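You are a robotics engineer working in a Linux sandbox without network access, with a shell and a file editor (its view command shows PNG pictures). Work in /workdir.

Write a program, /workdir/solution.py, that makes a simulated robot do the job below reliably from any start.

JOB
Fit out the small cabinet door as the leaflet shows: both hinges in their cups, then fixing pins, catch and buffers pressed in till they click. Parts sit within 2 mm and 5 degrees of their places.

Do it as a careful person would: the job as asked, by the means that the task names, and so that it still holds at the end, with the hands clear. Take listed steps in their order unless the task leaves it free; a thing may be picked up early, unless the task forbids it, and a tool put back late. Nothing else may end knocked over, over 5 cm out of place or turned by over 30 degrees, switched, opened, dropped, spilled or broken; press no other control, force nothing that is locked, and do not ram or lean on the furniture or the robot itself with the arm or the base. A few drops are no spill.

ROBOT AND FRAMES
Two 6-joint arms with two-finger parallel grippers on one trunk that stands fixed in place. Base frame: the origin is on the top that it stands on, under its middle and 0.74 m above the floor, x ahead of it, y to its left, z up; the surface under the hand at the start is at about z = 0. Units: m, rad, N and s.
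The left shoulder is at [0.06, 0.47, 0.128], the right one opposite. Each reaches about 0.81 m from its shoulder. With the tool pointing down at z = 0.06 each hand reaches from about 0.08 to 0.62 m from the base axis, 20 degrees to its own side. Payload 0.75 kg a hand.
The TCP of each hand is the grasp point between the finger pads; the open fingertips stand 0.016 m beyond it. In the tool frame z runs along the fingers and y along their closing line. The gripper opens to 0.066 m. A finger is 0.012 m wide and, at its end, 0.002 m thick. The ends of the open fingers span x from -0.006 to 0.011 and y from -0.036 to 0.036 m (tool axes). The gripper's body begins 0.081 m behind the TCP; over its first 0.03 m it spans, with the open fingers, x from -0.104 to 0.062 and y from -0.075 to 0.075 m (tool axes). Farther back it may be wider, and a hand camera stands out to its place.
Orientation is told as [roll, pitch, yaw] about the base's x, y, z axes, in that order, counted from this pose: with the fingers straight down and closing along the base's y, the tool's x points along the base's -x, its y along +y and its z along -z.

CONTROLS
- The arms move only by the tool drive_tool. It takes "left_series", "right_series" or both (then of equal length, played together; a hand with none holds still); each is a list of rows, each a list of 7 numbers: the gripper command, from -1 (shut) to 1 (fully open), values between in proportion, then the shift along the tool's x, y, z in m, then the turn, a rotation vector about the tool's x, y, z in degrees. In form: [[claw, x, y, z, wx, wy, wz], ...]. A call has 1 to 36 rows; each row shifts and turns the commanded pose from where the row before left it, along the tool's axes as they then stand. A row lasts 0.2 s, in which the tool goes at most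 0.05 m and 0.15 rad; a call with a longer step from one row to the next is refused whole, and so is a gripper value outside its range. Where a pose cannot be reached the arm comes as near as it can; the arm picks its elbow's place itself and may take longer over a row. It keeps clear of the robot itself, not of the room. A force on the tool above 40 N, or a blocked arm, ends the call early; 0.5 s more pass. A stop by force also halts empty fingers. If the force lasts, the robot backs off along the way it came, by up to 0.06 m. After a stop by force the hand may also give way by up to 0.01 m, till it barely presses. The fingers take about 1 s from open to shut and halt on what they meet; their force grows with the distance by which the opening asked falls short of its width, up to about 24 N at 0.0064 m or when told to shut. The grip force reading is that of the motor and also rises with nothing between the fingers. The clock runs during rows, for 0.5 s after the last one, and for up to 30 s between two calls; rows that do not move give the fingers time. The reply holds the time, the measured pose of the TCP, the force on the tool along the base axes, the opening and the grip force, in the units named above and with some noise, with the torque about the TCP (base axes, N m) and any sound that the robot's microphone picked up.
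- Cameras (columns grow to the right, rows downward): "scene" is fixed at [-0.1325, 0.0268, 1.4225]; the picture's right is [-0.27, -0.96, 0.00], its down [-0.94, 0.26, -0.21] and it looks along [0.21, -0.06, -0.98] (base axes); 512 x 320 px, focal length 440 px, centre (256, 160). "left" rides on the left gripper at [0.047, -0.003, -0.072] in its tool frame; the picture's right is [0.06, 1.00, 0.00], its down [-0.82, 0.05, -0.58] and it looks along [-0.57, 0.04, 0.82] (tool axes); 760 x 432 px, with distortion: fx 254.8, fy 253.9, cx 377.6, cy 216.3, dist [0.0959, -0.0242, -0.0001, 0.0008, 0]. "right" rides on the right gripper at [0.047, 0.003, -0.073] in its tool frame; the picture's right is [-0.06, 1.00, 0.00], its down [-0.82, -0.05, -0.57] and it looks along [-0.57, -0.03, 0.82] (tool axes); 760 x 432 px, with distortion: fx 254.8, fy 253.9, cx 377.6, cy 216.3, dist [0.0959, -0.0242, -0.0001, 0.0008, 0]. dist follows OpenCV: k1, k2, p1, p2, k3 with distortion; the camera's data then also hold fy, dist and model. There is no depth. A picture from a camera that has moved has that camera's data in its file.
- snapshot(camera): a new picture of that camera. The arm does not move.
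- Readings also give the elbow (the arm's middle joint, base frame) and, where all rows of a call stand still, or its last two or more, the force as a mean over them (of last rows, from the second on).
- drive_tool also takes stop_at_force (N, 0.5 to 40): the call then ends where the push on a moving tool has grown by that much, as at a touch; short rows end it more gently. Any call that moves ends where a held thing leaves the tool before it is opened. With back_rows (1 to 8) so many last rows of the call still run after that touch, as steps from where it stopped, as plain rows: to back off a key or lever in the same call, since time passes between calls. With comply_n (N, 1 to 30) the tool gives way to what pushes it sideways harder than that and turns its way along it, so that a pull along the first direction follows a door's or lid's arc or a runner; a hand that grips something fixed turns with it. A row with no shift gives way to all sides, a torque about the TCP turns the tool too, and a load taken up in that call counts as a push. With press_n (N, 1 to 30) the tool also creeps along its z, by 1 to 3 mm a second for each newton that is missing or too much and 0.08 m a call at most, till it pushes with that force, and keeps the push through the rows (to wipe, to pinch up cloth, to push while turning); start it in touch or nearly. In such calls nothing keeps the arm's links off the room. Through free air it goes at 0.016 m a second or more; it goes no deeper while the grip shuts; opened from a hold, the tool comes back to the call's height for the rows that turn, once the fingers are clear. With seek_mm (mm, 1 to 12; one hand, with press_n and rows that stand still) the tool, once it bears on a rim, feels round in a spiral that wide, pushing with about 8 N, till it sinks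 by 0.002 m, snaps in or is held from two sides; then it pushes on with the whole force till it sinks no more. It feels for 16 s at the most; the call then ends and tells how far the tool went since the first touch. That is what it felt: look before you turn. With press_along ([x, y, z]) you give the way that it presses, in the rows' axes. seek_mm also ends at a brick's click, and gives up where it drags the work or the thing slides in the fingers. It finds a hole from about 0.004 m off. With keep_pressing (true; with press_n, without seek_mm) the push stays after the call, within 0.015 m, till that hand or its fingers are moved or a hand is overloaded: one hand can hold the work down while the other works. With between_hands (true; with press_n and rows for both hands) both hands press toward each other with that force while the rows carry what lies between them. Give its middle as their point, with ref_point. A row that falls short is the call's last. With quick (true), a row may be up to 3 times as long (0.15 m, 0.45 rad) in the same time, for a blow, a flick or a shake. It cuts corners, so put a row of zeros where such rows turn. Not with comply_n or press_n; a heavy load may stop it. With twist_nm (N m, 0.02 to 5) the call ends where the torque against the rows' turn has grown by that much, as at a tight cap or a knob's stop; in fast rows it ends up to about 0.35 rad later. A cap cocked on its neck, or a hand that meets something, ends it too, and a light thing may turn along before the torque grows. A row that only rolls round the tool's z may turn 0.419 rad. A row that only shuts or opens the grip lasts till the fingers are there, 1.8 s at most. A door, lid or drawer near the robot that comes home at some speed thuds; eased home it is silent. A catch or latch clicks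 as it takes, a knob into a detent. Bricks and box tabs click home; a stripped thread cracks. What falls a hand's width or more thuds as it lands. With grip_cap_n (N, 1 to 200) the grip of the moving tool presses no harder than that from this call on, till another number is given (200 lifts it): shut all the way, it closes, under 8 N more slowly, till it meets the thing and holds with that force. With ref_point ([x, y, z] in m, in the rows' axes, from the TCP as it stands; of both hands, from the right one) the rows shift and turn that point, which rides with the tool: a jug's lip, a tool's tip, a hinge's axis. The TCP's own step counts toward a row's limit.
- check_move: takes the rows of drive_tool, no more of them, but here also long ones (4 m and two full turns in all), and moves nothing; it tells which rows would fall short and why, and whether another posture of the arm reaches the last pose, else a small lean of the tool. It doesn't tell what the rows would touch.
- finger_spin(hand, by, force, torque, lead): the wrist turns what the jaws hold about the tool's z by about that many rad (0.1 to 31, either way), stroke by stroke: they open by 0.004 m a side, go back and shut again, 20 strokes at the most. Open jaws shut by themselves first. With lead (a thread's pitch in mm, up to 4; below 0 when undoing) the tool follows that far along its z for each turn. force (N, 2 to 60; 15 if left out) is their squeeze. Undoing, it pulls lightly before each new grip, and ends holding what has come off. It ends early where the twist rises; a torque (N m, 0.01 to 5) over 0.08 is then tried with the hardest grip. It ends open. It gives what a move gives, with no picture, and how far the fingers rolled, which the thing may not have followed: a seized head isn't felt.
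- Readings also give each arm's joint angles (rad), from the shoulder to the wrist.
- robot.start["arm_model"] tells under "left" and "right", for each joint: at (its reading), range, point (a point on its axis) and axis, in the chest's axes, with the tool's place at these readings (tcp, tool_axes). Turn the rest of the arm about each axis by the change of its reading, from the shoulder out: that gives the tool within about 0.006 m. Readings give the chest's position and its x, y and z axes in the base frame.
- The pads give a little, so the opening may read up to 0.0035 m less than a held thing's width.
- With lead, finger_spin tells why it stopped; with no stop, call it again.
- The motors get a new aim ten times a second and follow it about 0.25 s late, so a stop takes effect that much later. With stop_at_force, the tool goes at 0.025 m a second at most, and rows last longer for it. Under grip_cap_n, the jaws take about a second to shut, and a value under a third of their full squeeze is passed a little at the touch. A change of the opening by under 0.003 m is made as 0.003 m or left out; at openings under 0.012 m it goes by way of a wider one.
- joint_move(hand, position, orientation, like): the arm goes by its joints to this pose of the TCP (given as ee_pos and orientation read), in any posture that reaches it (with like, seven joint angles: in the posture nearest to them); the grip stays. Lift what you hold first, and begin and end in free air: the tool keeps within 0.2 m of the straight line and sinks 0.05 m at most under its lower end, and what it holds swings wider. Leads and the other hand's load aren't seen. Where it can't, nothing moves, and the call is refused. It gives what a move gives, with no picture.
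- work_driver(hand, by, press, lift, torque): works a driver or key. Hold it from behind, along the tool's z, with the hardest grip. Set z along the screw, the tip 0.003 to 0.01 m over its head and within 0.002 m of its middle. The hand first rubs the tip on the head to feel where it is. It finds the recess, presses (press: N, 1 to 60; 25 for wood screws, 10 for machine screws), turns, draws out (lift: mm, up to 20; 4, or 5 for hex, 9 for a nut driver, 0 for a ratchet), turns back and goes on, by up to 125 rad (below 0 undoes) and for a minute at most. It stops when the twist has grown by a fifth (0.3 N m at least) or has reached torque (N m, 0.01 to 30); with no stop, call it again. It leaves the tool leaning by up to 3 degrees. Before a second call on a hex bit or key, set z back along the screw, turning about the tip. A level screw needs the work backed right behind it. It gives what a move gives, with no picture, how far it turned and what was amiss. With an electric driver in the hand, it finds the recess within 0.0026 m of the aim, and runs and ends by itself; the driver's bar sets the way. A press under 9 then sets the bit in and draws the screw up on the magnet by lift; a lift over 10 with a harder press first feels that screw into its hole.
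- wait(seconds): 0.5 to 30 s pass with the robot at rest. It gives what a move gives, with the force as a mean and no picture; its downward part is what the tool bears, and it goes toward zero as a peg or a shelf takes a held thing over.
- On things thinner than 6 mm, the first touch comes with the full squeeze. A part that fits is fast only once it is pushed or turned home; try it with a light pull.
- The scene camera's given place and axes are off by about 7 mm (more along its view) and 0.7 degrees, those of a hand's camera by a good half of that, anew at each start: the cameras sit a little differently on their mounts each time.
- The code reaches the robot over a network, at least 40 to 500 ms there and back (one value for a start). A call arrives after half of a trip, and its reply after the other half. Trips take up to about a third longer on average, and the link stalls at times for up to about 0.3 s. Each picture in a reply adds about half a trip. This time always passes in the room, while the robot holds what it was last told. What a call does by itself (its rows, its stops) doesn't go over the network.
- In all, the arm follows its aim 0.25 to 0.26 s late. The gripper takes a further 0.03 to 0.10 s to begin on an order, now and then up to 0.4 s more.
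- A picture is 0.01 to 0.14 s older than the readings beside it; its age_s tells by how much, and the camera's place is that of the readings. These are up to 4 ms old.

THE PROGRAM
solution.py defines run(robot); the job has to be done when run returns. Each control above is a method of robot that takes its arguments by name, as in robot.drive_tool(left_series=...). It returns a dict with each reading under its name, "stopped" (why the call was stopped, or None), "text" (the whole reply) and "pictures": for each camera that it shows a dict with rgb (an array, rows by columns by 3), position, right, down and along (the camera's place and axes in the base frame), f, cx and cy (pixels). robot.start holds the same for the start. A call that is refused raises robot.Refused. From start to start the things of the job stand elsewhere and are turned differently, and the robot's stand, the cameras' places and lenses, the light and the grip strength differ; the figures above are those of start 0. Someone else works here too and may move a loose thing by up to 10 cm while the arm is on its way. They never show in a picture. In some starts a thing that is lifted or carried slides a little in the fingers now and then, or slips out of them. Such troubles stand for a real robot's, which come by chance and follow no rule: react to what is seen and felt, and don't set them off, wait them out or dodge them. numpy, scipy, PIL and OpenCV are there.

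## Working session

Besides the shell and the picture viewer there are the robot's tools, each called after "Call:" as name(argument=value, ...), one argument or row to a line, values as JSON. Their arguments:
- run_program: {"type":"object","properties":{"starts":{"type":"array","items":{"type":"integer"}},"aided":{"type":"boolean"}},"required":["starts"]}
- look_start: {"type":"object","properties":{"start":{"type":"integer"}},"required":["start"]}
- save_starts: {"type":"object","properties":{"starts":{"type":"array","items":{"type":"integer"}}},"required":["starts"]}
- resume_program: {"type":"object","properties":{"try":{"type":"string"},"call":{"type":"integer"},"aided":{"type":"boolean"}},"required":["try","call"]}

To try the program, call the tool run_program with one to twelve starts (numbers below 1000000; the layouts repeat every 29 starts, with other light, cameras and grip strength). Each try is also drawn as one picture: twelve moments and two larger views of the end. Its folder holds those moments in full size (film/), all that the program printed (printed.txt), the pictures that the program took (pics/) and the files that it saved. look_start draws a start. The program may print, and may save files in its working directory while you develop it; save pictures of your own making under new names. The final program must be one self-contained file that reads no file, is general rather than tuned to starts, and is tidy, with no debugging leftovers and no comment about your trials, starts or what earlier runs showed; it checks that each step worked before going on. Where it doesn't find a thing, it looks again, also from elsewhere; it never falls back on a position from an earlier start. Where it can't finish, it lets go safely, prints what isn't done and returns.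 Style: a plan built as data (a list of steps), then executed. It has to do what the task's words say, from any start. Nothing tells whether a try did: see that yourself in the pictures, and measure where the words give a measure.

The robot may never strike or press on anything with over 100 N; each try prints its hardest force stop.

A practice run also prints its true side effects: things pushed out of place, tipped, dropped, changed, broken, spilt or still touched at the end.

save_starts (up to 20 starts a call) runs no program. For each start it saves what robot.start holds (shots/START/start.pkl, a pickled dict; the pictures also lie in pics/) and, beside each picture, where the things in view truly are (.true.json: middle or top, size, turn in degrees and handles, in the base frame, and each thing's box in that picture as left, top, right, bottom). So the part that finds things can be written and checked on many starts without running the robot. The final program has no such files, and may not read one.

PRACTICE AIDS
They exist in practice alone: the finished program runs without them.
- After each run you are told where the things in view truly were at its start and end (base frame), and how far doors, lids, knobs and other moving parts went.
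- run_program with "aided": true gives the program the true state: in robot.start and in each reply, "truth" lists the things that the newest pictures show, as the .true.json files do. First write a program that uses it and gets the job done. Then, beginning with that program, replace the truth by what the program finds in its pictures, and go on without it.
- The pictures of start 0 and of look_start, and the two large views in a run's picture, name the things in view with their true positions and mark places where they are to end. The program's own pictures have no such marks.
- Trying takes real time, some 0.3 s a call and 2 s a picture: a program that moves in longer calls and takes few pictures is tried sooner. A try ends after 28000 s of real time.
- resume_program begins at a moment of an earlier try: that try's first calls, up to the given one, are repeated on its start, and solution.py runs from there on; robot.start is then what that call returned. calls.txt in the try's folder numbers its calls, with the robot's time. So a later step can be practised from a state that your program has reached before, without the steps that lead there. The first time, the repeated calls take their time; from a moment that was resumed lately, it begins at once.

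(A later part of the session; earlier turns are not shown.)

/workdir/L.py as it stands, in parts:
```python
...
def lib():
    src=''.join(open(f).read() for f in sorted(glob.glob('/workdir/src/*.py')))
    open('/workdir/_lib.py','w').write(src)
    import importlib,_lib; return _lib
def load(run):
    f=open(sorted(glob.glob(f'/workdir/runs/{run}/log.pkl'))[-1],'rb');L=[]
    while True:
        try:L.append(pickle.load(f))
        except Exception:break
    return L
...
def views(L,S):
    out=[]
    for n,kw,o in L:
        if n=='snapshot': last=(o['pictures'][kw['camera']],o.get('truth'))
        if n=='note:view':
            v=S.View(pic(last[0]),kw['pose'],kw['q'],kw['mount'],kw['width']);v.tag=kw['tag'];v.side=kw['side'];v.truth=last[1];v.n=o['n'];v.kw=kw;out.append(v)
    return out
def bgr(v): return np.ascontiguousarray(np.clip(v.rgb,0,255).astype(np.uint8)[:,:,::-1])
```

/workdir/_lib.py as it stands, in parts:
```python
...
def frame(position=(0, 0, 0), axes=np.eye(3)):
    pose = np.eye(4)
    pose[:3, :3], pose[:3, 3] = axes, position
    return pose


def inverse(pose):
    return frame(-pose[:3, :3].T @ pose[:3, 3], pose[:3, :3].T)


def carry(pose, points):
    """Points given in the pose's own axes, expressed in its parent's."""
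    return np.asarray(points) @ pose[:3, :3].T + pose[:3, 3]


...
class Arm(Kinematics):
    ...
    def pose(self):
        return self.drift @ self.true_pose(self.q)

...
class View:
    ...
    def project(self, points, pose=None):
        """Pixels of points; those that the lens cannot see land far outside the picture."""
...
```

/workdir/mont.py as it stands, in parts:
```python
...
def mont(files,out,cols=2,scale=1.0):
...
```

```bash
cd /workdir && cat src/30_view.py src/40_door.py dev/log.py dev/e4.py L.py mont.py
```

```text
# ---------------------------------------------------------------- pictures

OPENING = 0.066


def camera_pose(picture):
    left, _, right = np.linalg.svd(np.array([picture["right"], picture["down"], picture["along"]]).T)
    return frame(picture["position"], left @ right)


class View:
    """A hand camera's picture with the pose that it was taken from."""

    def __init__(self, picture, pose, q, mount, width):
        self.rgb = picture["rgb"].astype(np.float32)
        self.focal = np.array([picture["f"], picture.get("fy", picture["f"])])
        self.centre = np.array([picture["cx"], picture["cy"]])
        self.distortion = np.array(picture.get("dist", np.zeros(5)), float)
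        self.pose, self.q, self.mount, self.width = pose, q, mount, width

    def project(self, points, pose=None):
        """Pixels of points; those that the lens cannot see land far outside the picture."""
        pose = self.pose if pose is None else pose
        local = (points - pose[:3, 3]) @ pose[:3, :3]
        depth = np.maximum(local[..., 2], 0.005)
        x, y = local[..., 0] / depth, local[..., 1] / depth
        spread = np.minimum(x * x + y * y, 3.0)
        k1, k2, p1, p2, k3 = self.distortion
        gain = 1 + spread * (k1 + spread * (k2 + spread * k3))
        bent = np.stack([x * gain + 2 * p1 * x * y + p2 * (spread + 2 * x * x),
                         y * gain + 2 * p2 * x * y + p1 * (spread + 2 * y * y)], -1)
        return bent * self.focal + self.centre

    def on_level(self, pixels, height):
        """Where the rays through pixels meet a horizontal plane."""
        matrix = np.array([[self.focal[0], 0, self.centre[0]], [0, self.focal[1], self.centre[1]], [0, 0, 1]])
        flat = cv2.undistortPoints(np.reshape(pixels, (-1, 1, 2)).astype(float), matrix, self.distortion)[:, 0]
        rays = np.c_[flat, np.ones(len(flat))] @ self.pose[:3, :3].T
        return self.pose[:3, 3] + rays * ((height - self.pose[2, 3]) / np.minimum(rays[:, 2:], -1e-3))


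def sample(image, pixels, outside=np.nan):
    """Interpolated image values at an array of pixels."""
    flat = np.reshape(pixels, (-1, 2)).astype(np.float32)
    padded = np.resize(flat, (len(flat) // 1000 + 1, 1000, 2))
    values = cv2.remap(image, padded[..., 0], padded[..., 1], cv2.INTER_LINEAR, borderValue=(outside,) * 4)
    return values.reshape(-1, *image.shape[2:])[:len(flat)].reshape(np.shape(pixels)[:-1] + image.shape[2:])


def saturation(rgb):
    return np.ptp(rgb, axis=-1) / (rgb.max(axis=-1) + 8)


# ---------------------------------------------------------------- the door
# Its axes: origin in the middle of its top face, x toward the hinge edge, z up.

DOOR_HALF = np.array([0.105, 0.150])
DOOR_TOP = 0.018
CUPS = [np.array([0.0826, y, 0]) for y in (0.090, -0.090)]
PIN_HOLES = [np.array([0.0716, y, 0]) for y in (0.116, 0.064, -0.116, -0.064)]
CATCH_HOLES = [np.array([-0.0816, y, 0]) for y in (0.016, -0.016)]
BUFFER_HOLES = [np.array([-0.0876, y, 0]) for y in (0.130, -0.130)]


def door_outline():
    """Points on the top face's edges and hole rims, with normals that lead off the face."""
    points, normals = [], []
    for along, across in ((0, 1), (1, 0)):
        for sign, offset in itertools.product((1, -1), np.arange(0.004, 2 * DOOR_HALF[along], 0.004)):
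            normals.append(sign * np.eye(3)[across])
            points.append(normals[-1] * DOOR_HALF[across] + np.eye(3)[along] * (offset - DOOR_HALF[along]))
    rims = ((CUPS, 0.0184, 32), (PIN_HOLES, 0.0039, 12), (CATCH_HOLES, 0.0034, 12), (BUFFER_HOLES, 0.0049, 12))
    for centres, radius, count in rims:
        for centre, angle in itertools.product(centres, np.arange(count) * 2 * np.pi / count):
            normals.append(-heading(angle))
            points.append(centre + radius * heading(angle))
    return np.array(points), np.array(normals)


DOOR_POINTS, DOOR_NORMALS = door_outline()


def rough_door(view):
    """The door's pose that best matches the pale patch on the wood, and the share that matches."""
    coloured = saturation(view.rgb) > 0.24
    pale = (~coloured & (view.rgb.min(axis=2) > 110)).astype(np.float32) - coloured
    grid = np.stack(np.meshgrid(np.linspace(-1.2, 1.2, 18), np.linspace(-1.2, 1.2, 24), [0]), -1).reshape(-1, 3)
    sign = np.where(np.abs(grid).max(axis=1) < 1, 1.0, -1.0)
    grid[:, :2] *= DOOR_HALF
    best, best_score = None, -np.inf
    places = np.array(list(itertools.product(np.arange(0.2, 0.42, 0.006), np.arange(-0.16, 0.16, 0.006),
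                                             [DOOR_TOP])))
    for yaw in np.arange(-15, 16, 3) * DEG:
        scores = sample(pale, view.project(places[:, None] + grid @ rot(UP * yaw).T), 0) @ sign / len(grid)
        if scores.max() > best_score:
            best, best_score = frame(places[scores.argmax()], rot(UP * yaw)), scores.max()
    return best, best_score


def door_edges(view, pose, points, normals, reach):
    """Near each projected point: the step from the white face to wood, its normal, and if found."""
    pixels = view.project(points, pose)
    along = view.project(points + np.cross(UP, normals) * MM, pose) - pixels
    across = unit(along[:, ::-1] * [1, -1])
    across *= np.sign(np.sum(across * (view.project(points + normals * MM, pose) - pixels), axis=1))[:, None]
    offsets = np.arange(-reach - 3, reach + 3.1, 0.5)
    profile = sample(view.rgb, pixels[:, None] + offsets[:, None] * across[:, None])
    white, colour = profile.min(axis=2), saturation(profile)
    step = white[:, 4:-8] - white[:, 8:-4]
    plausible = ((colour[:, :-12] < 0.2) & (colour[:, 12:] > 0.27)
                 & (white[:, :-12] > 70) & (white[:, 12:] < 0.75 * white[:, :-12]))
    score = np.nan_to_num(np.where(plausible, step, 0))
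    peak = np.clip(score.argmax(axis=1), 1, step.shape[1] - 2)
    rows = np.arange(len(points))
    before, top, after = (step[rows, peak + k] for k in (-1, 0, 1))
    found = (score[rows, peak] > 15) & (top >= before) & (top >= after)
    offset = offsets[6:-6][peak] + 0.25 * (before - after) / (before - 2 * top + after - 1e-6)
    return pixels + across * offset[:, None], across, found


def sight_door(view, door, shift, turn):
    """Measure the camera's pose on the door, given how far off the view's pose may be.

    Gives the pose, the information that the picture holds on it, and the number of edge points.
    """
    points, normals = carry(door, DOOR_POINTS), DOOR_NORMALS @ door[:3, :3].T
    prior = np.diag(np.r_[[shift] * 3, [turn] * 3, 0.3] ** -2.0)
    widest = np.clip(2.5 * view.focal[0] * (turn + shift / max(view.pose[2, 3], 0.08)), 4, 36)
    pose, bloom = view.pose, 0.0
    for reach in np.round(np.geomspace(widest, 2.5, int(2 + widest / 7))):
        edges, across, found = door_edges(view, pose, points, normals, reach)
        if found.sum() < 12:
            return view.pose, np.zeros((6, 6)), 0
        edges, across, seen = edges[found], across[found], points[found]
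        for tolerance in reach / np.array([2, 3.5, 5, 6.5]):
            miss, slope = gradient(lambda d: np.sum((view.project(seen, nudged(pose, d[:6])) - edges) * across,
                                                    axis=1) + bloom + d[6], 7)
            trust = 1 / (1 + (miss / tolerance) ** 2) / max(0.4, tolerance) ** 2
            information = slope.T @ (slope * trust[:, None])
            strayed = np.r_[twist_between(view.pose, pose), bloom]
            step = -np.linalg.solve(information + prior, slope.T @ (trust * miss) + prior @ strayed)
            pose, bloom = nudged(pose, step[:6]), bloom + step[6]
    coupled = information[:6, 6]
    information = information[:6, :6] - np.outer(coupled, coupled) / (information[6, 6] + prior[6, 6])
    return pose, information, int(np.sum(np.abs(miss) < 0.7))


class Tap:
    """Development only: logs every call."""
    def __init__(s, robot):
        import pickle
        s.r = robot; s.start = robot.start; s.Refused = robot.Refused; s.f = open('log.pkl', 'wb'); s.n = 0
        s.truth = robot.start.get('truth'); s.put('start', {}, robot.start)
    def put(s, name, kw, out):
        import pickle
        o = dict(out)
        o['pictures'] = {c: {a: (cv2.imencode('.png', b)[1] if a == 'rgb' else b) for a, b in p.items()} for c, p in out.get('pictures', {}).items()}
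        pickle.dump((name, kw, o), s.f); s.f.flush()
    def note(s, name, **kw):
        import pickle
        pickle.dump(('note:' + name, kw, {'n': s.n}), s.f); s.f.flush()
    def __getattr__(s, name):
        def call(**kw):
            out = getattr(s.r, name)(**kw); s.n += 1; s.put(name, kw, out)
            if 'truth' in out: s.truth = out['truth']
            return out
        return call

CAL=[((0.25,0.17,0.22),50,0,0,0),((0.27,0.08,0.13),62,-12,0,0),((0.25,0.04,0.12),60,30,0,0),((0.30,0.05,0.13),60,0,0,-70),
     ((0.24,0.04,0.13),60,10,-25,40),((0.30,0.05,0.13),55,10,25,0),((0.27,-0.02,0.15),60,35,0,150),((0.27,0.02,0.11),60,15,0,-120)]
def run(robot):
    robot=Tap(robot)
    arms={s:Arm(robot,s) for s in('left','right')}
    def go(a,T):
        if a.slack(a.joints_for(T))<0: robot.note('skip',T=T); return
        ok=a.follow(a.joint_line(a.q,a.joints_at(T)))
        robot.note('go',side=a.side,err=twist_between(T,a.pose),ok=ok)
        if not ok: print('!!',a.side,T[:3,3].round(2),a.reply['stopped'])
    def home(a): go(a,frame([0.28,a.outward*0.42,0.23],tool_axes(-a.outward*10*DEG)))
    def snap(a,tag):
        v=a.snapshot(); seen.update({(t['name'],tuple(t['centre'])):t for t in robot.truth}); robot.note('view',side=a.side,tag=tag,pose=v.pose,q=v.q,mount=v.mount,width=v.width); return v
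    for a in arms.values(): home(a)
    door=None; seen={}
    for a in arms.values():
        o=a.outward
        for k,(p,az,lean,side,roll) in enumerate(CAL):
            p=np.array(p)*[1,o,1]
            if k: p[:2]+=(door[:2,3]-[0.3,0])*[0.6,0.5]
            T=frame(p,tool_axes(-o*az*DEG,lean*DEG,o*side*DEG)@rot(UP*o*roll*DEG))
            while a.slack(a.joints_for(T))<0.02: T=shifted(T,np.array([0.004,o*0.01,0]))
            go(a,T); v=snap(a,'cal')
            if k==0:
                d,sc=rough_door(v)
                if door is None: door=d
                v.pose=door@inverse(d)@v.pose
            pose,H,n=sight_door(v,door,8*MM if k<3 else 4*MM,(2.5 if k<3 else 1.5)*DEG)
            robot.note('sight',side=a.side,k=k,n=n,d=twist_between(v.pose,pose),H=H,pose=pose,door=door)
            if n>50:
                C=np.linalg.inv(H+np.eye(6))+np.diag(np.r_[[0.3*MM]*3,[0.07*DEG]*3]**2)
                a.sightings.append((v.q,pose,np.linalg.cholesky(np.linalg.inv(C)).T)); a.calibrate()
        T=frame(door[:3,3]*[1,0.3,1]+[0,o*0.05,0.07],tool_axes(-o*60*DEG)); go(a,shifted(T,UP*0.04)); go(a,T)
        for w in (0.066,0.03,0.0):
            a.open_to(w); snap(a,'fingers')
        a.open_to(0.066)
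        for d in ([2,0,0],[0,2,0],[0,0,-2],[-1,-1,0],[1,0,1]):
            T=shifted(T,np.array(d)*MM); n=robot.n; e=a.settle(T); robot.note('settle',e=e,calls=robot.n-n,st=a.stiction.copy())
        go(a,shifted(T,UP*0.1))
        robot.note('calib',side=a.side,cal=a.calibration,mount=a.mount())
        for r,w in ((0.42,70),(0.25,70),(0.22,40),(0.38,42),(0.37,10),(0.22,5)):
            go(a,frame(a.shoulder*[1,1,0]+r*heading(-o*w*DEG)+UP*0.2,tool_axes(-o*w*DEG,-5*DEG))); snap(a,'survey')
            for t in robot.truth: seen[(t['name'],tuple(t['centre']))]=t
        todo=[t for t in seen.values() if ('hinge' in t['name'])==(o>0) and t['size'][0]<0.1]
        for t in sorted(todo,key=lambda t:-abs(bearing(t['centre']-a.shoulder))):
            c=np.array(t['centre']); az=np.clip(bearing(c-a.shoulder),-1.25,1.25); r=np.hypot(*(c-a.shoulder)[:2])
            for lean,dist in itertools.product((0,-15,-30,15),(0.05,)):
                R=tool_axes(az,lean*DEG)
                if abs(bearing(c-a.shoulder))>1.3: R=rot(Y*20*DEG)@tool_axes(az)
                T=frame(c-R[:,2]*(dist+0.016+(0.02 if o>0 else 0)),R); q=a.joints_for(T)
                if a.slack(q)>0.01 and np.hypot(*(a.links(q)[1]-a.shoulder)[:2])>0.2 and (T[0,3]<0.42 or abs(T[1,3])>0.3 or lean>0): break
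            else: print('no view',c); continue
            try: a.slide(shifted(a.pose,UP*max(0,0.12-a.pose[2,3]))); go(a,shifted(T,UP*0.04)); a.slide(T); snap(a,'close')
            except Trouble: pass
        go(a,shifted(a.pose,UP*0.08)); home(a)
import pickle,glob,cv2,numpy as np,runpy,types,os
np.set_printoptions(precision=2,suppress=True,linewidth=200)
from mont import mont
def lib():
    src=''.join(open(f).read() for f in sorted(glob.glob('/workdir/src/*.py')))
    open('/workdir/_lib.py','w').write(src)
    import importlib,_lib; return _lib
def load(run):
    f=open(sorted(glob.glob(f'/workdir/runs/{run}/log.pkl'))[-1],'rb');L=[]
    while True:
        try:L.append(pickle.load(f))
        except Exception:break
    return L
def pic(p): return dict(p,rgb=cv2.imdecode(p['rgb'],1))
def views(L,S):
    out=[]
    for n,kw,o in L:
        if n=='snapshot': last=(o['pictures'][kw['camera']],o.get('truth'))
        if n=='note:view':
            v=S.View(pic(last[0]),kw['pose'],kw['q'],kw['mount'],kw['width']);v.tag=kw['tag'];v.side=kw['side'];v.truth=last[1];v.n=o['n'];v.kw=kw;out.append(v)
    return out
def bgr(v): return np.ascontiguousarray(np.clip(v.rgb,0,255).astype(np.uint8)[:,:,::-1])
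import sys,cv2,numpy as np
def mont(files,out,cols=2,scale=1.0):
    ims=[cv2.imread(f) if isinstance(f,str) else f for f in files]
    ims=[cv2.resize(i,None,fx=scale,fy=scale,interpolation=cv2.INTER_CUBIC if scale>1 else cv2.INTER_AREA) for i in ims]
    h=max(i.shape[0] for i in ims);w=max(i.shape[1] for i in ims)
    rows=(len(ims)+cols-1)//cols
    M=np.zeros((rows*h,cols*w,3),np.uint8)
    for k,i in enumerate(ims):
        M[k//cols*h:k//cols*h+i.shape[0],k%cols*w:k%cols*w+i.shape[1]]=i
    cv2.imwrite(out,M)
if __name__=='__main__':
    mont(sys.argv[4:],sys.argv[1],int(sys.argv[2]),float(sys.argv[3]))
```

View /workdir/start0/pics/000_scene.png

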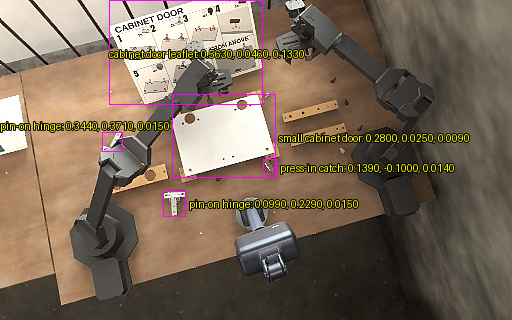

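```bash
cd /workdir && ls runs | head -60 && cat > an10.py <<'E'
from L import *
S=lib()
L=load('009_start0'); V=views(L,S)
print([(v.side[0],v.tag) for v in V])
mont([bgr(v) for v in V if v.tag=='survey'],'v/s0_survey.png',3,0.8)
mont([bgr(v) for v in V if v.tag=='close'],'v/s0_close.png',3,0.8)
import json
print(json.dumps(L[0][2]['truth'][:40])[:5000])
E
python3 an10.py
```

```text
002_start1
003_start1
004_start1
005_start1
005_start12
006_start12
007_start0
007_start9
008_start9
009_start0
009_start10
009_start11
009_start13
009_start15
009_start18
009_start2
009_start3
009_start5
009_start6
009_start7
009_start9
[('l', 'cal'), ('l', 'cal'), ('l', 'cal'), ('l', 'cal'), ('l', 'cal'), ('l', 'cal'), ('l', 'cal'), ('l', 'cal'), ('l', 'fingers'), ('l', 'fingers'), ('l', 'fingers'), ('l', 'survey'), ('l', 'survey'), ('l', 'survey'), ('l', 'survey'), ('l', 'survey'), ('l', 'survey'), ('l', 'close'), ('l', 'close'), ('r', 'cal'), ('r', 'cal'), ('r', 'cal'), ('r', 'cal'), ('r', 'cal'), ('r', 'cal'), ('r', 'cal'), ('r', 'cal'), ('r', 'fingers'), ('r', 'fingers'), ('r', 'fingers'), ('r', 'survey'), ('r', 'survey'), ('r', 'survey'), ('r', 'survey'), ('r', 'survey'), ('r', 'survey'), ('r', 'close'), ('r', 'close'), ('r', 'close'), ('r', 'close'), ('r', 'close'), ('r', 'close'), ('r', 'close')]
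[{"name": "pin-on hinge", "centre": [0.099, 0.229, 0.015], "size": [0.068, 0.075, 0.03], "yaw": 80.0, "tilt": 0, "foot_top_z": [0.0, 0.031]}, {"name": "pin-on hinge", "centre": [0.344, 0.371, 0.015], "size": [0.068, 0.075, 0.03], "yaw": -127.0, "tilt": 0, "foot_top_z": [0.0, 0.031]}, {"name": "fixing pin", "centre": [0.37, -0.393, 0.006], "size": [0.012, 0.012, 0.023], "yaw": -56.0, "tilt": 90, "foot_top_z": [0.0, 0.012]}, {"name": "door buffer", "centre": [0.374, -0.156, 0.008], "size": [0.015, 0.015, 0.02], "yaw": 129.0, "tilt": 90, "foot_top_z": [0.0, 0.015]}, {"name": "press-in catch", "centre": [0.139, -0.1, 0.014], "size": [0.046, 0.016, 0.023], "yaw": -159.0, "tilt": 90, "foot_top_z": [0.0, 0.027]}, {"name": "small cabinet door", "centre": [0.28, 0.025, 0.009], "size": [0.3, 0.21, 0.018], "yaw": -90.0, "tilt": 0, "foot_top_z": [0.0, 0.018]}, {"name": "cabinet door leaflet", "centre": [0.563, 0.046, 0.133], "size": [0.42, 0.193, 0.265], "yaw": -87.0, "tilt": 0, "foot_top_z": [0.0, 0.265]}]
```

View /workdir/v/s0_survey.png

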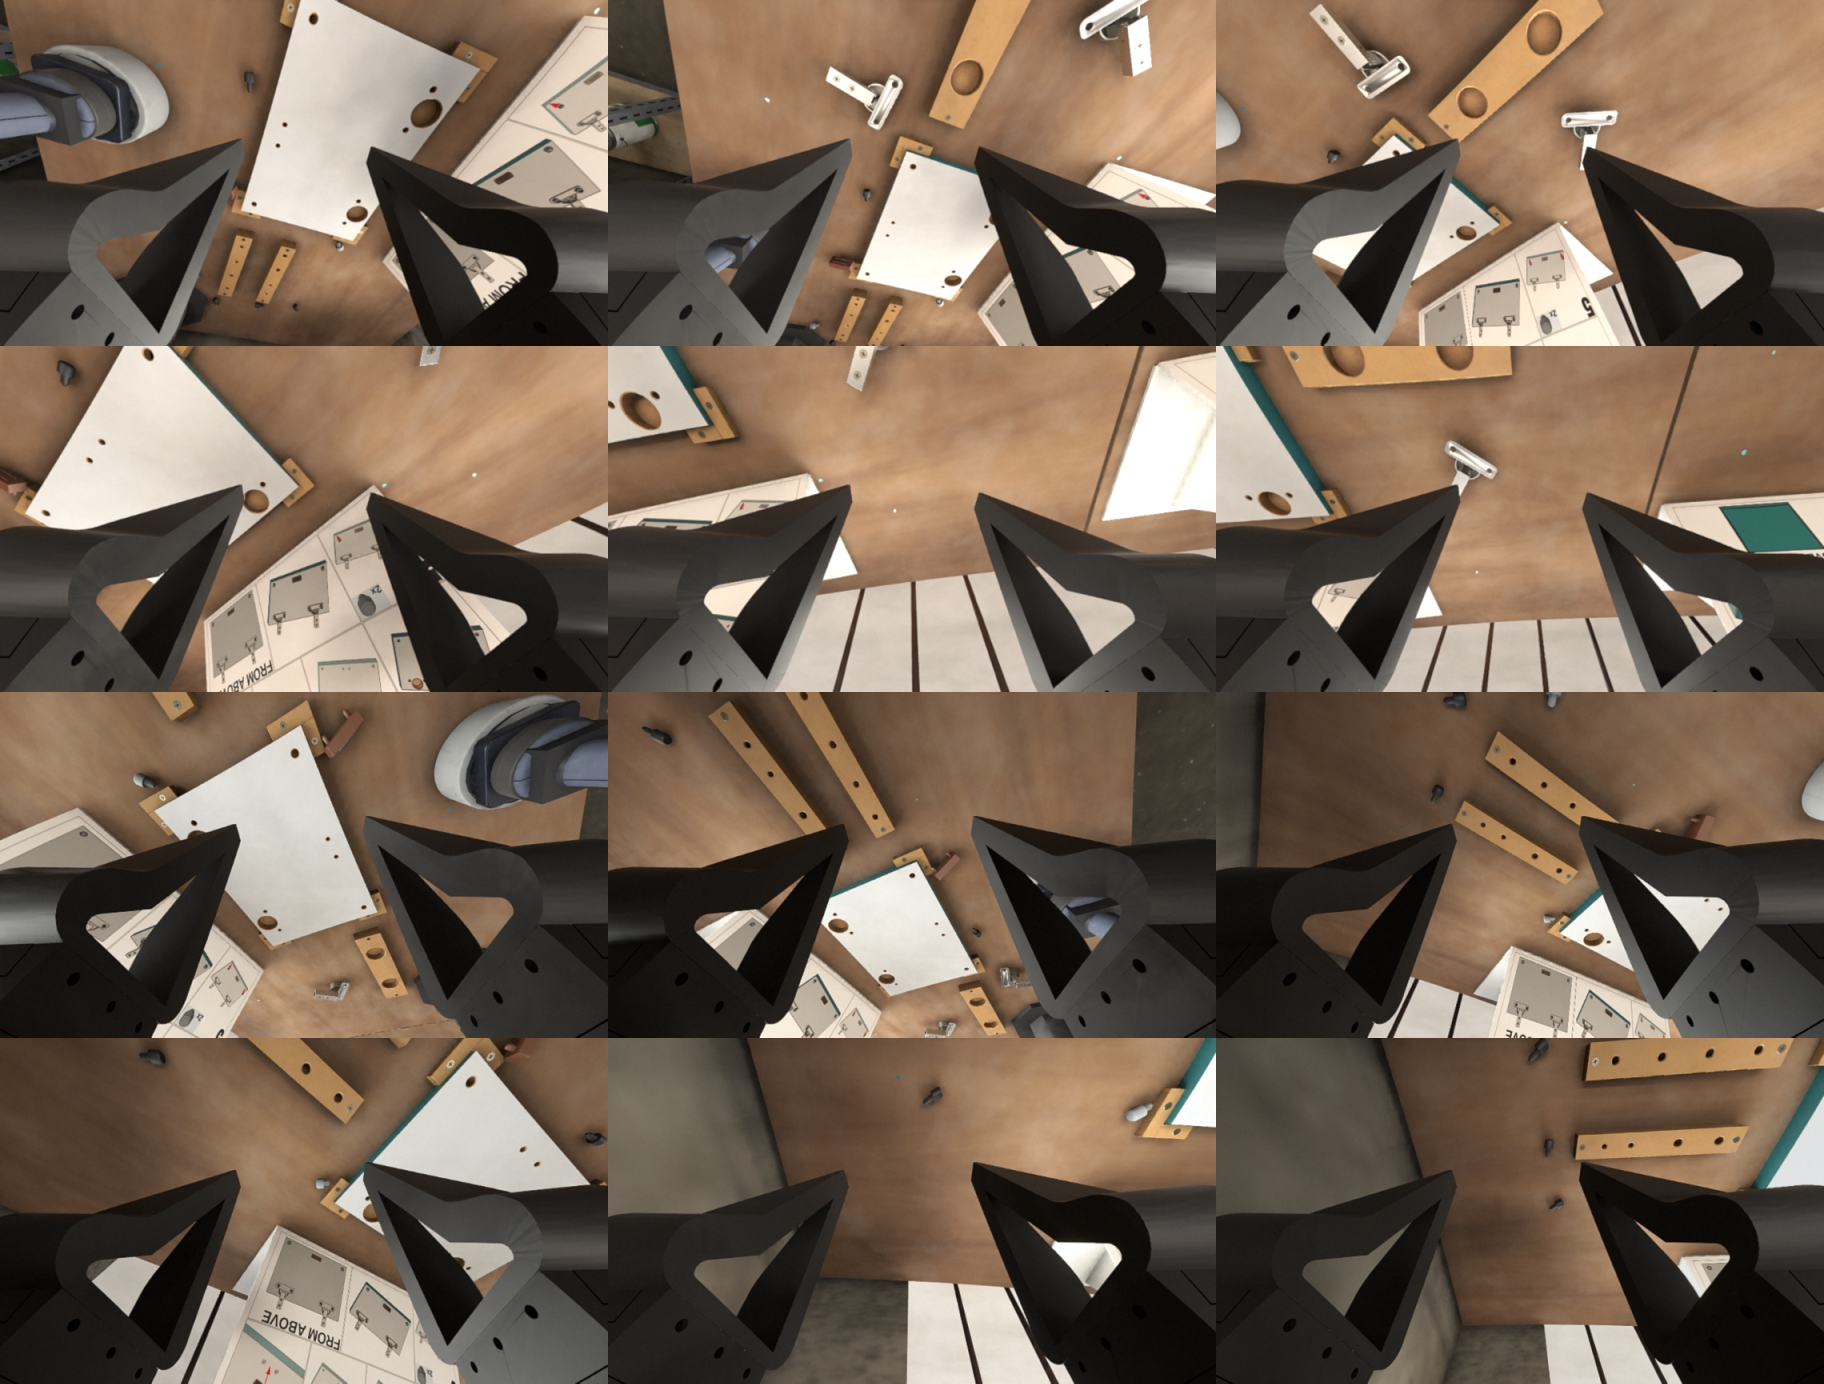

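View /workdir/v/s0_close.png

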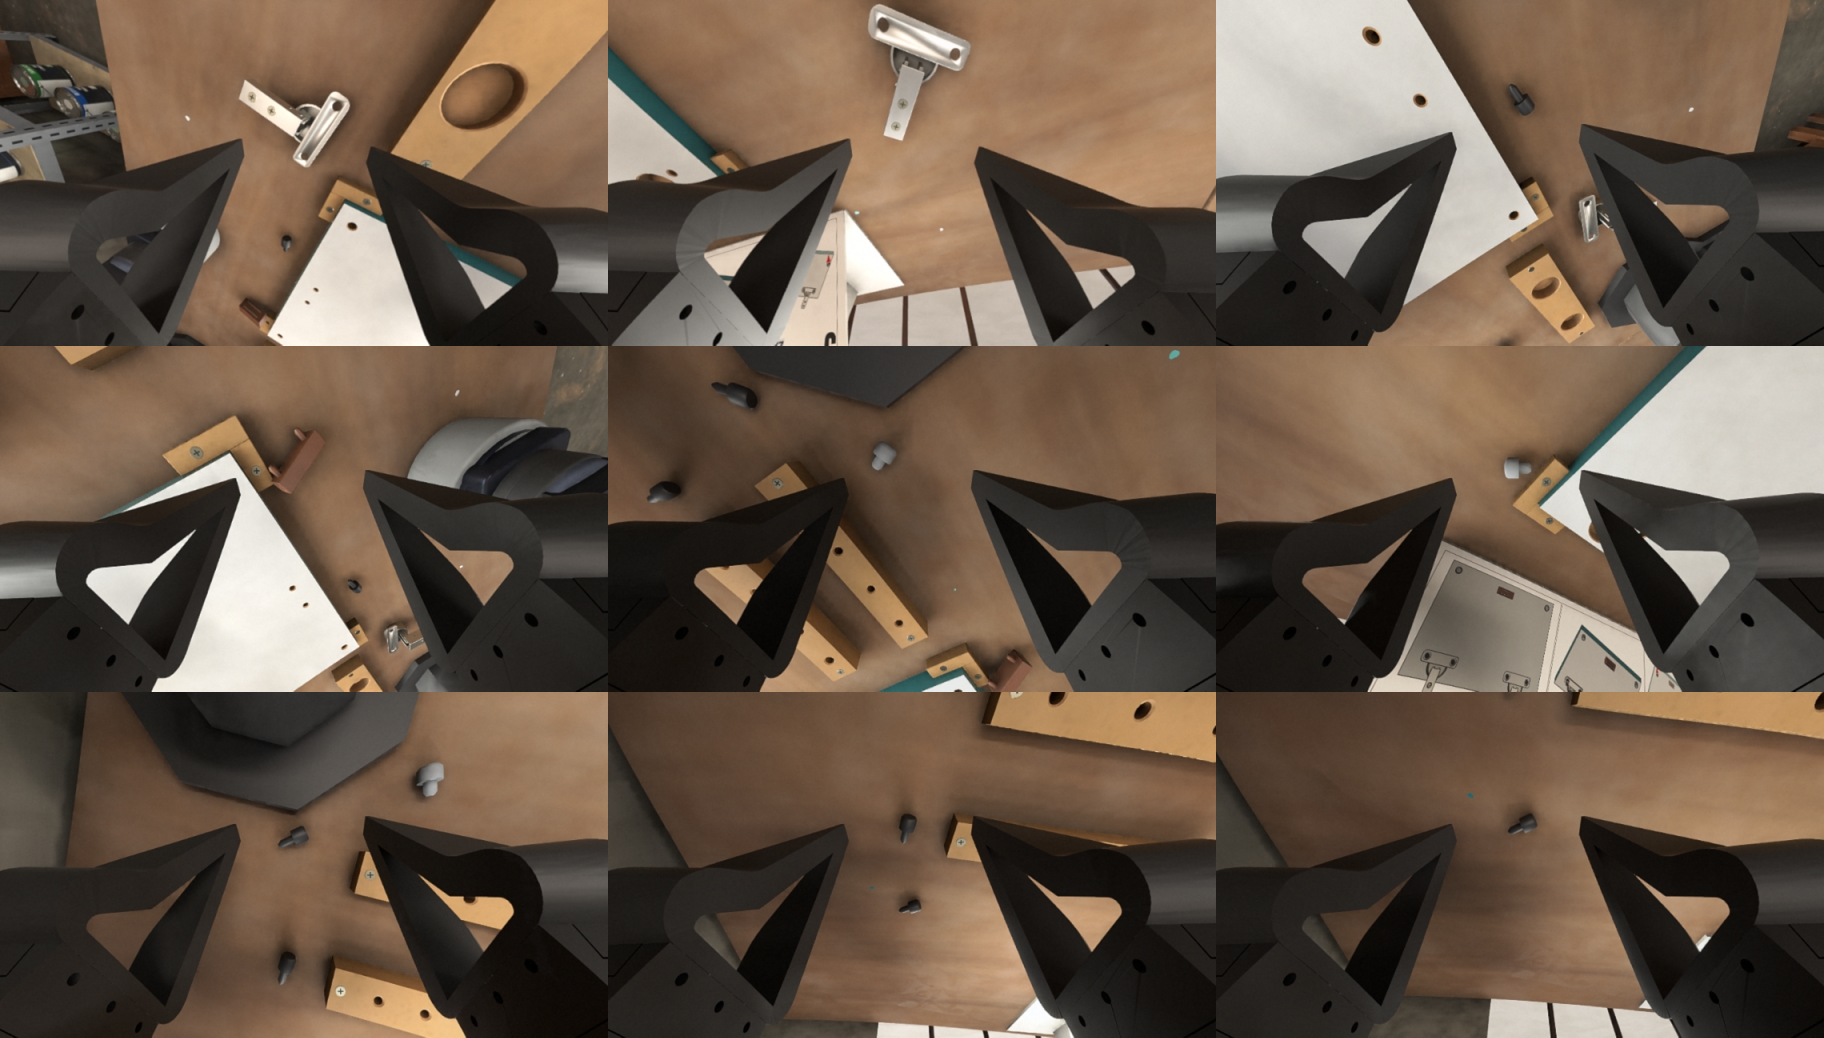

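```bash
cd /workdir && cat >> L.py <<'E'
RUNS9=[0,2,3,5,6,7,9,10,11,13,15,18]
def door_of(L): return [kw['door'] for n,kw,o in L if n=='note:sight'][0]
def all_truth(L):
    seen={}
    for n,kw,o in L:
        for t in o.get('truth') or []: seen[(t['name'],tuple(t['centre']))]=t
    return list(seen.values())
def to_world(L,S):
    d=[t for t in all_truth(L) if t['name']=='small cabinet door'][0]
    return door_of(L)@S.inverse(S.frame([*d['centre'][:2],0.018]))
def crop(im,c,h,s):
    M=np.array([[s,0,s*(h-c[0])],[0,s,s*(h-c[1])]],float)
    return cv2.warpAffine(im,M,(int(2*h*s),int(2*h*s)),flags=cv2.INTER_CUBIC)
E
cat > an10.py <<'E'
from L import *
S=lib()
import pickle
out={}
for r in RUNS9:
    L=load(f'009_start{r}'); V=views(L,S); W=to_world(L,S); T=all_truth(L)
    for v in V:
        if v.tag!='close': continue
        for t in T:
            if t['size'][0]>0.1: continue
            c=S.carry(W,t['centre']); p=v.project(c); d=np.linalg.norm(c-v.pose[:3,3])
            if 250<p[0]<520 and 20<p[1]<190 and d<0.2:
                h={'p':22 if 'ca' not in t['name'] else 50,'f':26,'d':26}[t['name'][0]] if 'hinge' not in t['name'] else 90
                im=crop(bgr(v),p,h,110/h if h<90 else 2); 
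                im=np.clip(im*(170/np.percentile(im,90)),0,255).astype(np.uint8) if h<90 else im
                cv2.putText(im,f"{r} {t['yaw']:.0f} {t['tilt']} {t['foot_top_z'][1]*1000:.0f}",(2,14),0,0.5,(255,255,0))
                out.setdefault(t['name'],[]).append(im)
for k,ims in out.items(): print(k,len(ims))
mont(out['fixing pin'][:16]+out['door buffer'][:8]+out['press-in catch'][:16],'v/parts.png',8)
mont(out['pin-on hinge'][:20],'v/hinges.png',5)
E
python3 an10.py
```

```text
pin-on hinge 24
fixing pin 55
press-in catch 14
door buffer 24
```

View /workdir/v/parts.png

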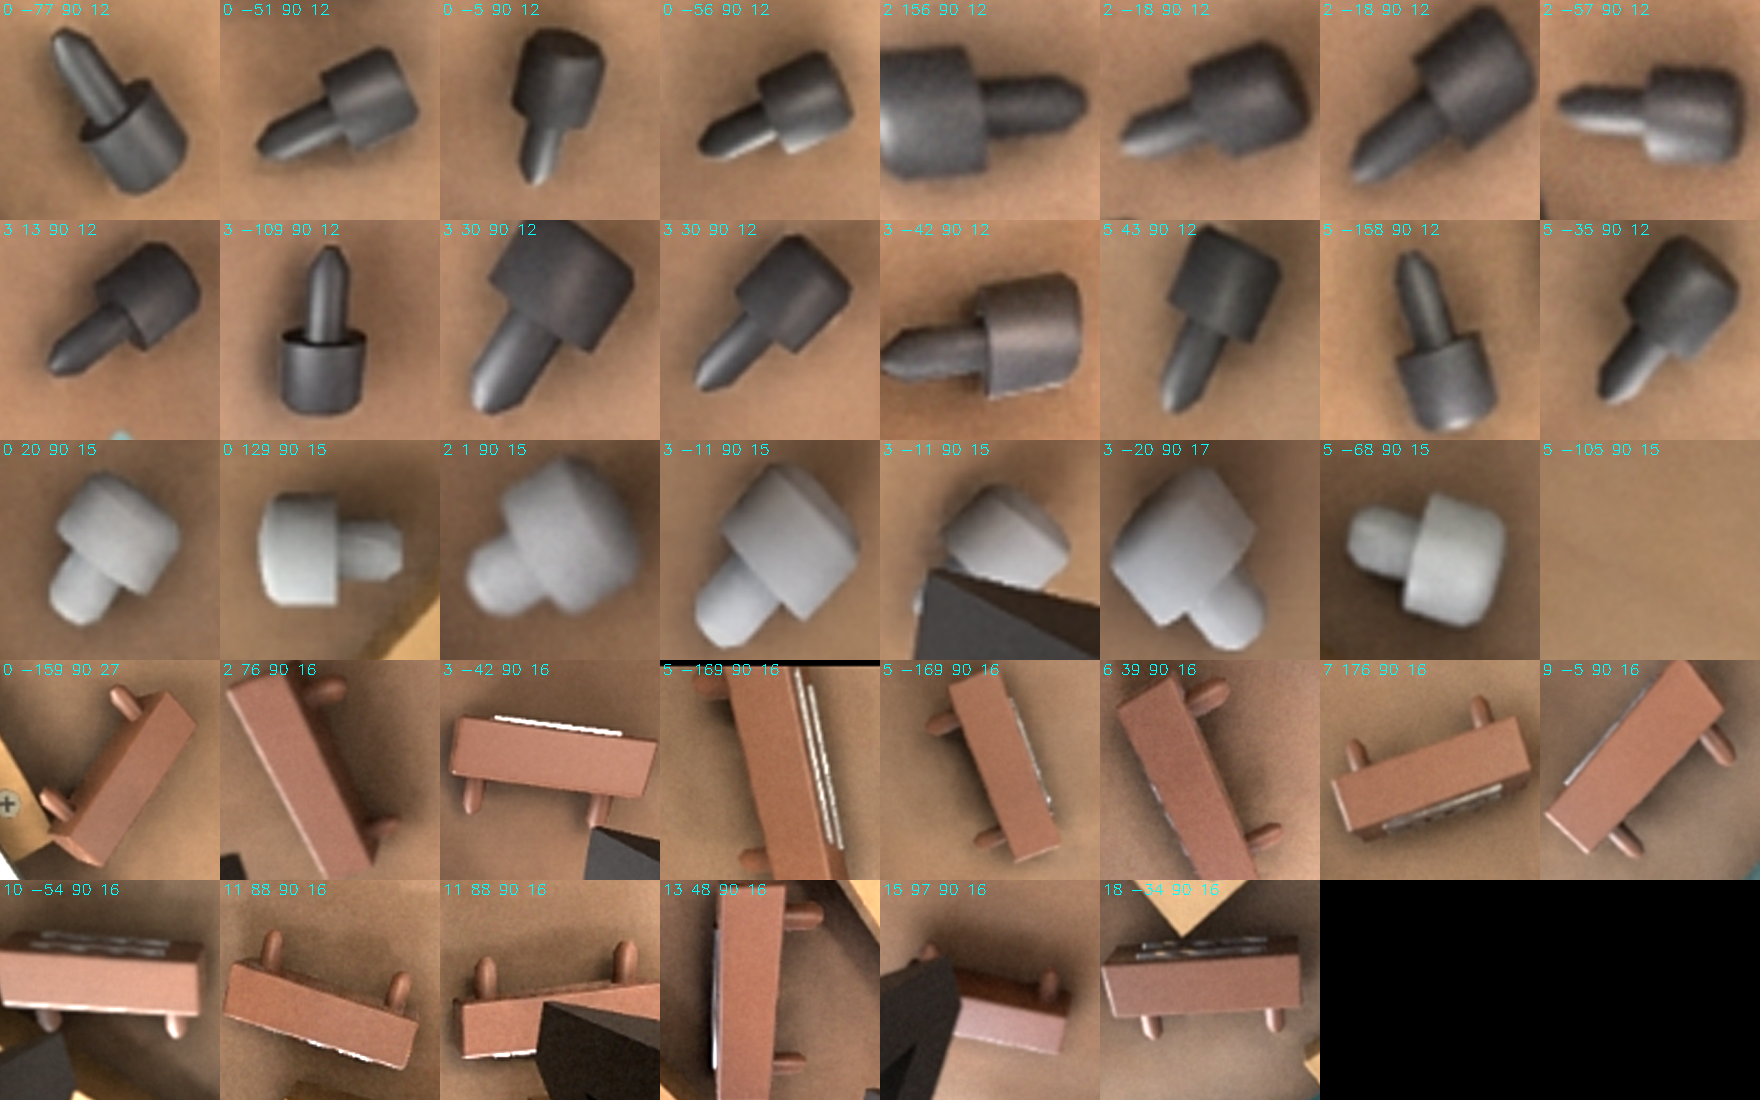

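View /workdir/v/hinges.png

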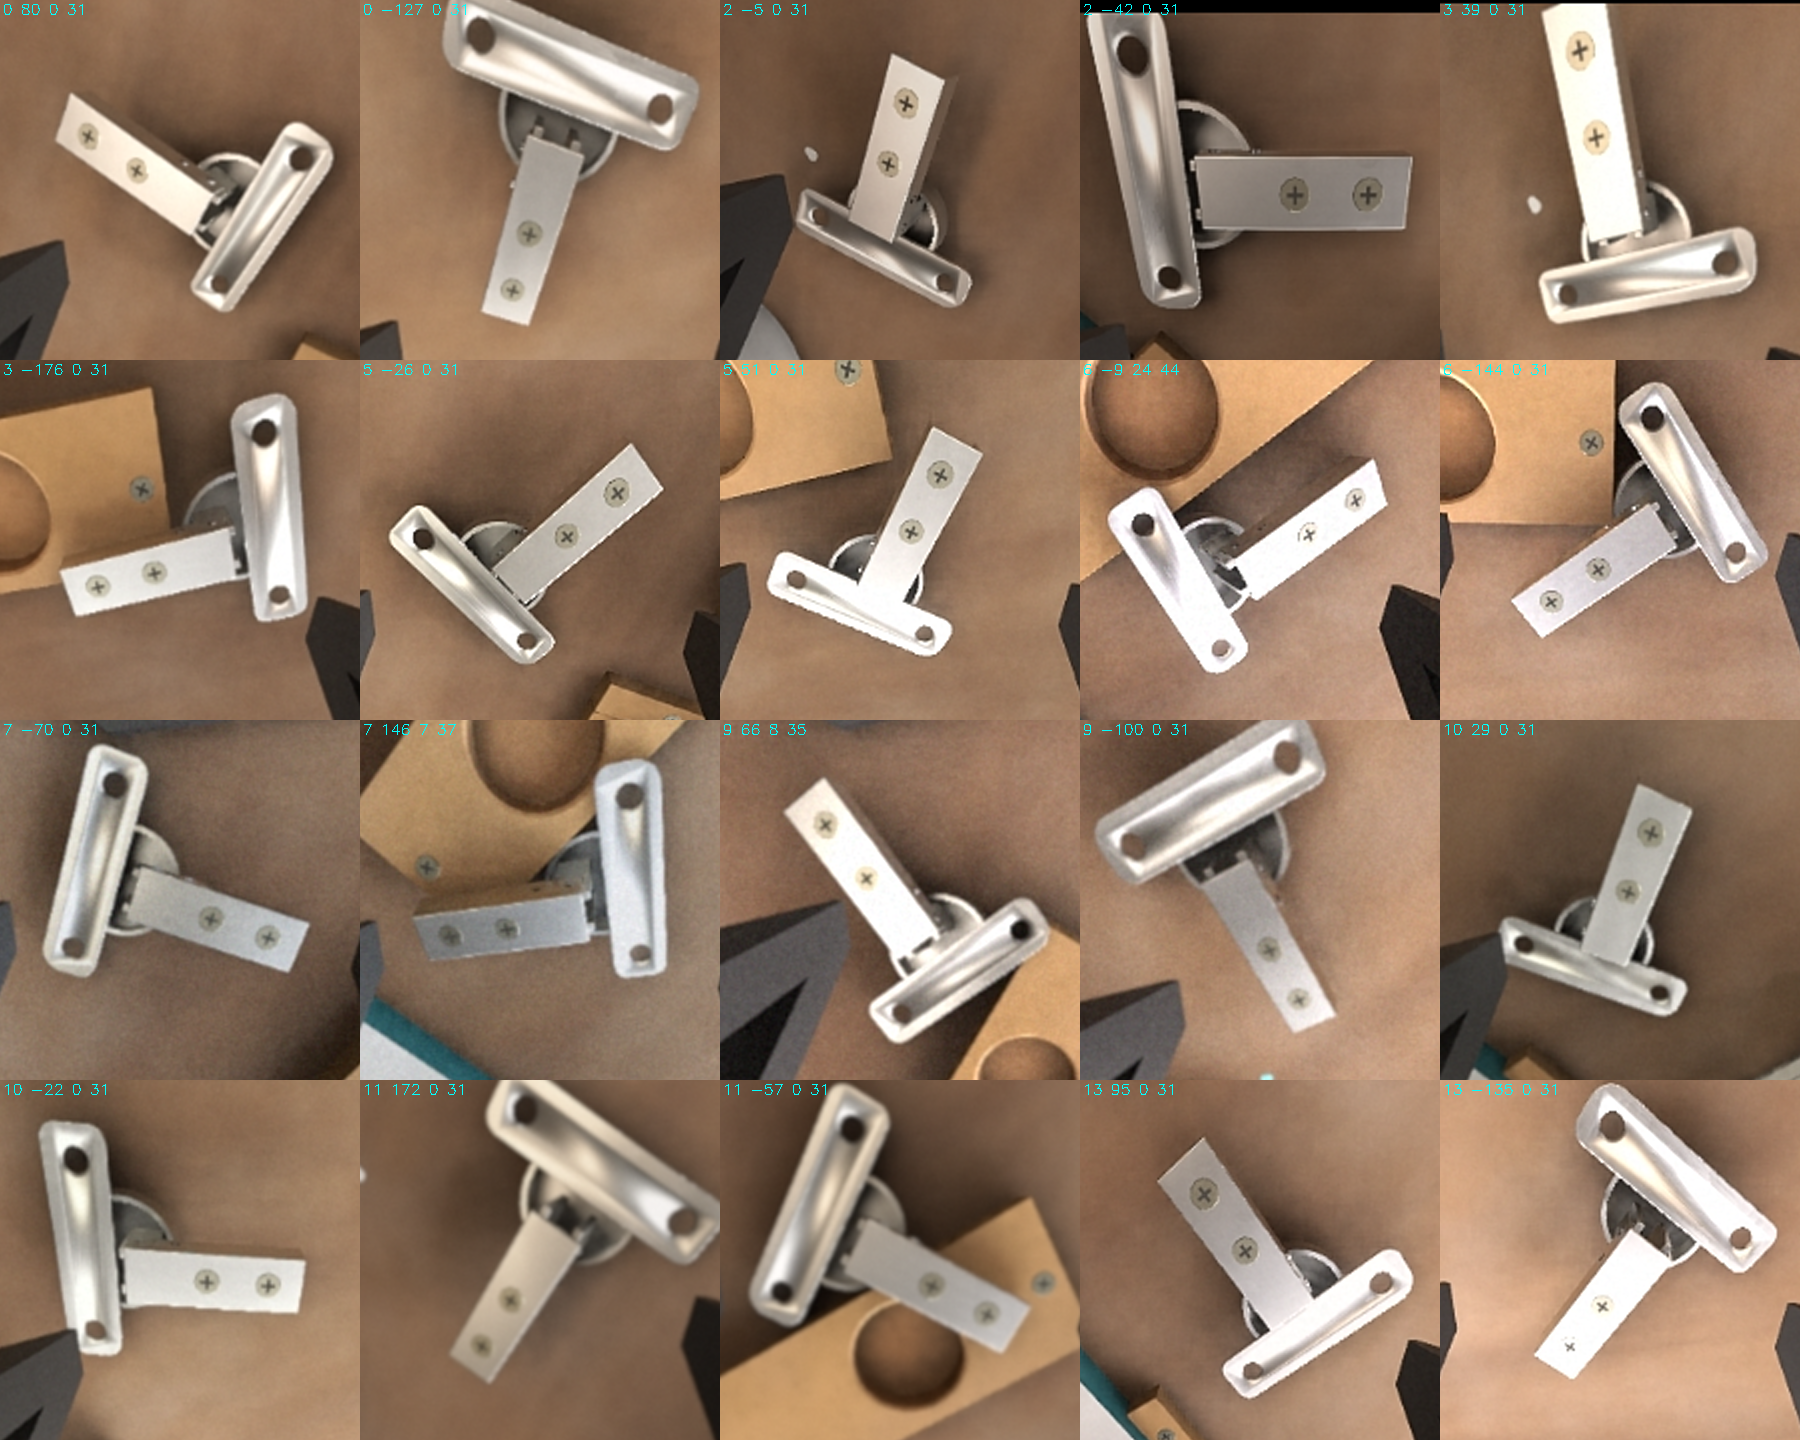

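```bash
cd /workdir && cat > an10.py <<'E'
from L import *
S=lib()
ims=[]
for r in RUNS9[:6]:
    L=load(f'009_start{r}'); V=views(L,S)
    for v in V:
        if v.tag!='fingers' or v.side!=('left','right')[r%2]: continue
        if v.width>0.05: continue
        c=v.project(np.array([0,0,0.008]),v.mount); h=75; s=2.4
        im=crop((255*(bgr(v)/255.)**0.5).astype(np.uint8),c,h,s)
        for sg in (1,-1):
            for x,z in ((0,0),(0,0.016),(0.006,0.016),(-0.006,0.016),(0,0.008)):
                p=(v.project(np.array([x,sg*v.width/2,z]),v.mount)-c+h)*s
                cv2.circle(im,tuple(int(a) for a in p),2,(0,0,255) if z>0.01 else (0,255,0),-1)
        cv2.putText(im,f"{r} {v.side} {v.width*1000:.1f}",(2,14),0,0.5,(255,0,0))
        ims.append(im)
mont(ims,'v/a.png',4)
E
python3 an10.py
```

```text
(no output)
```

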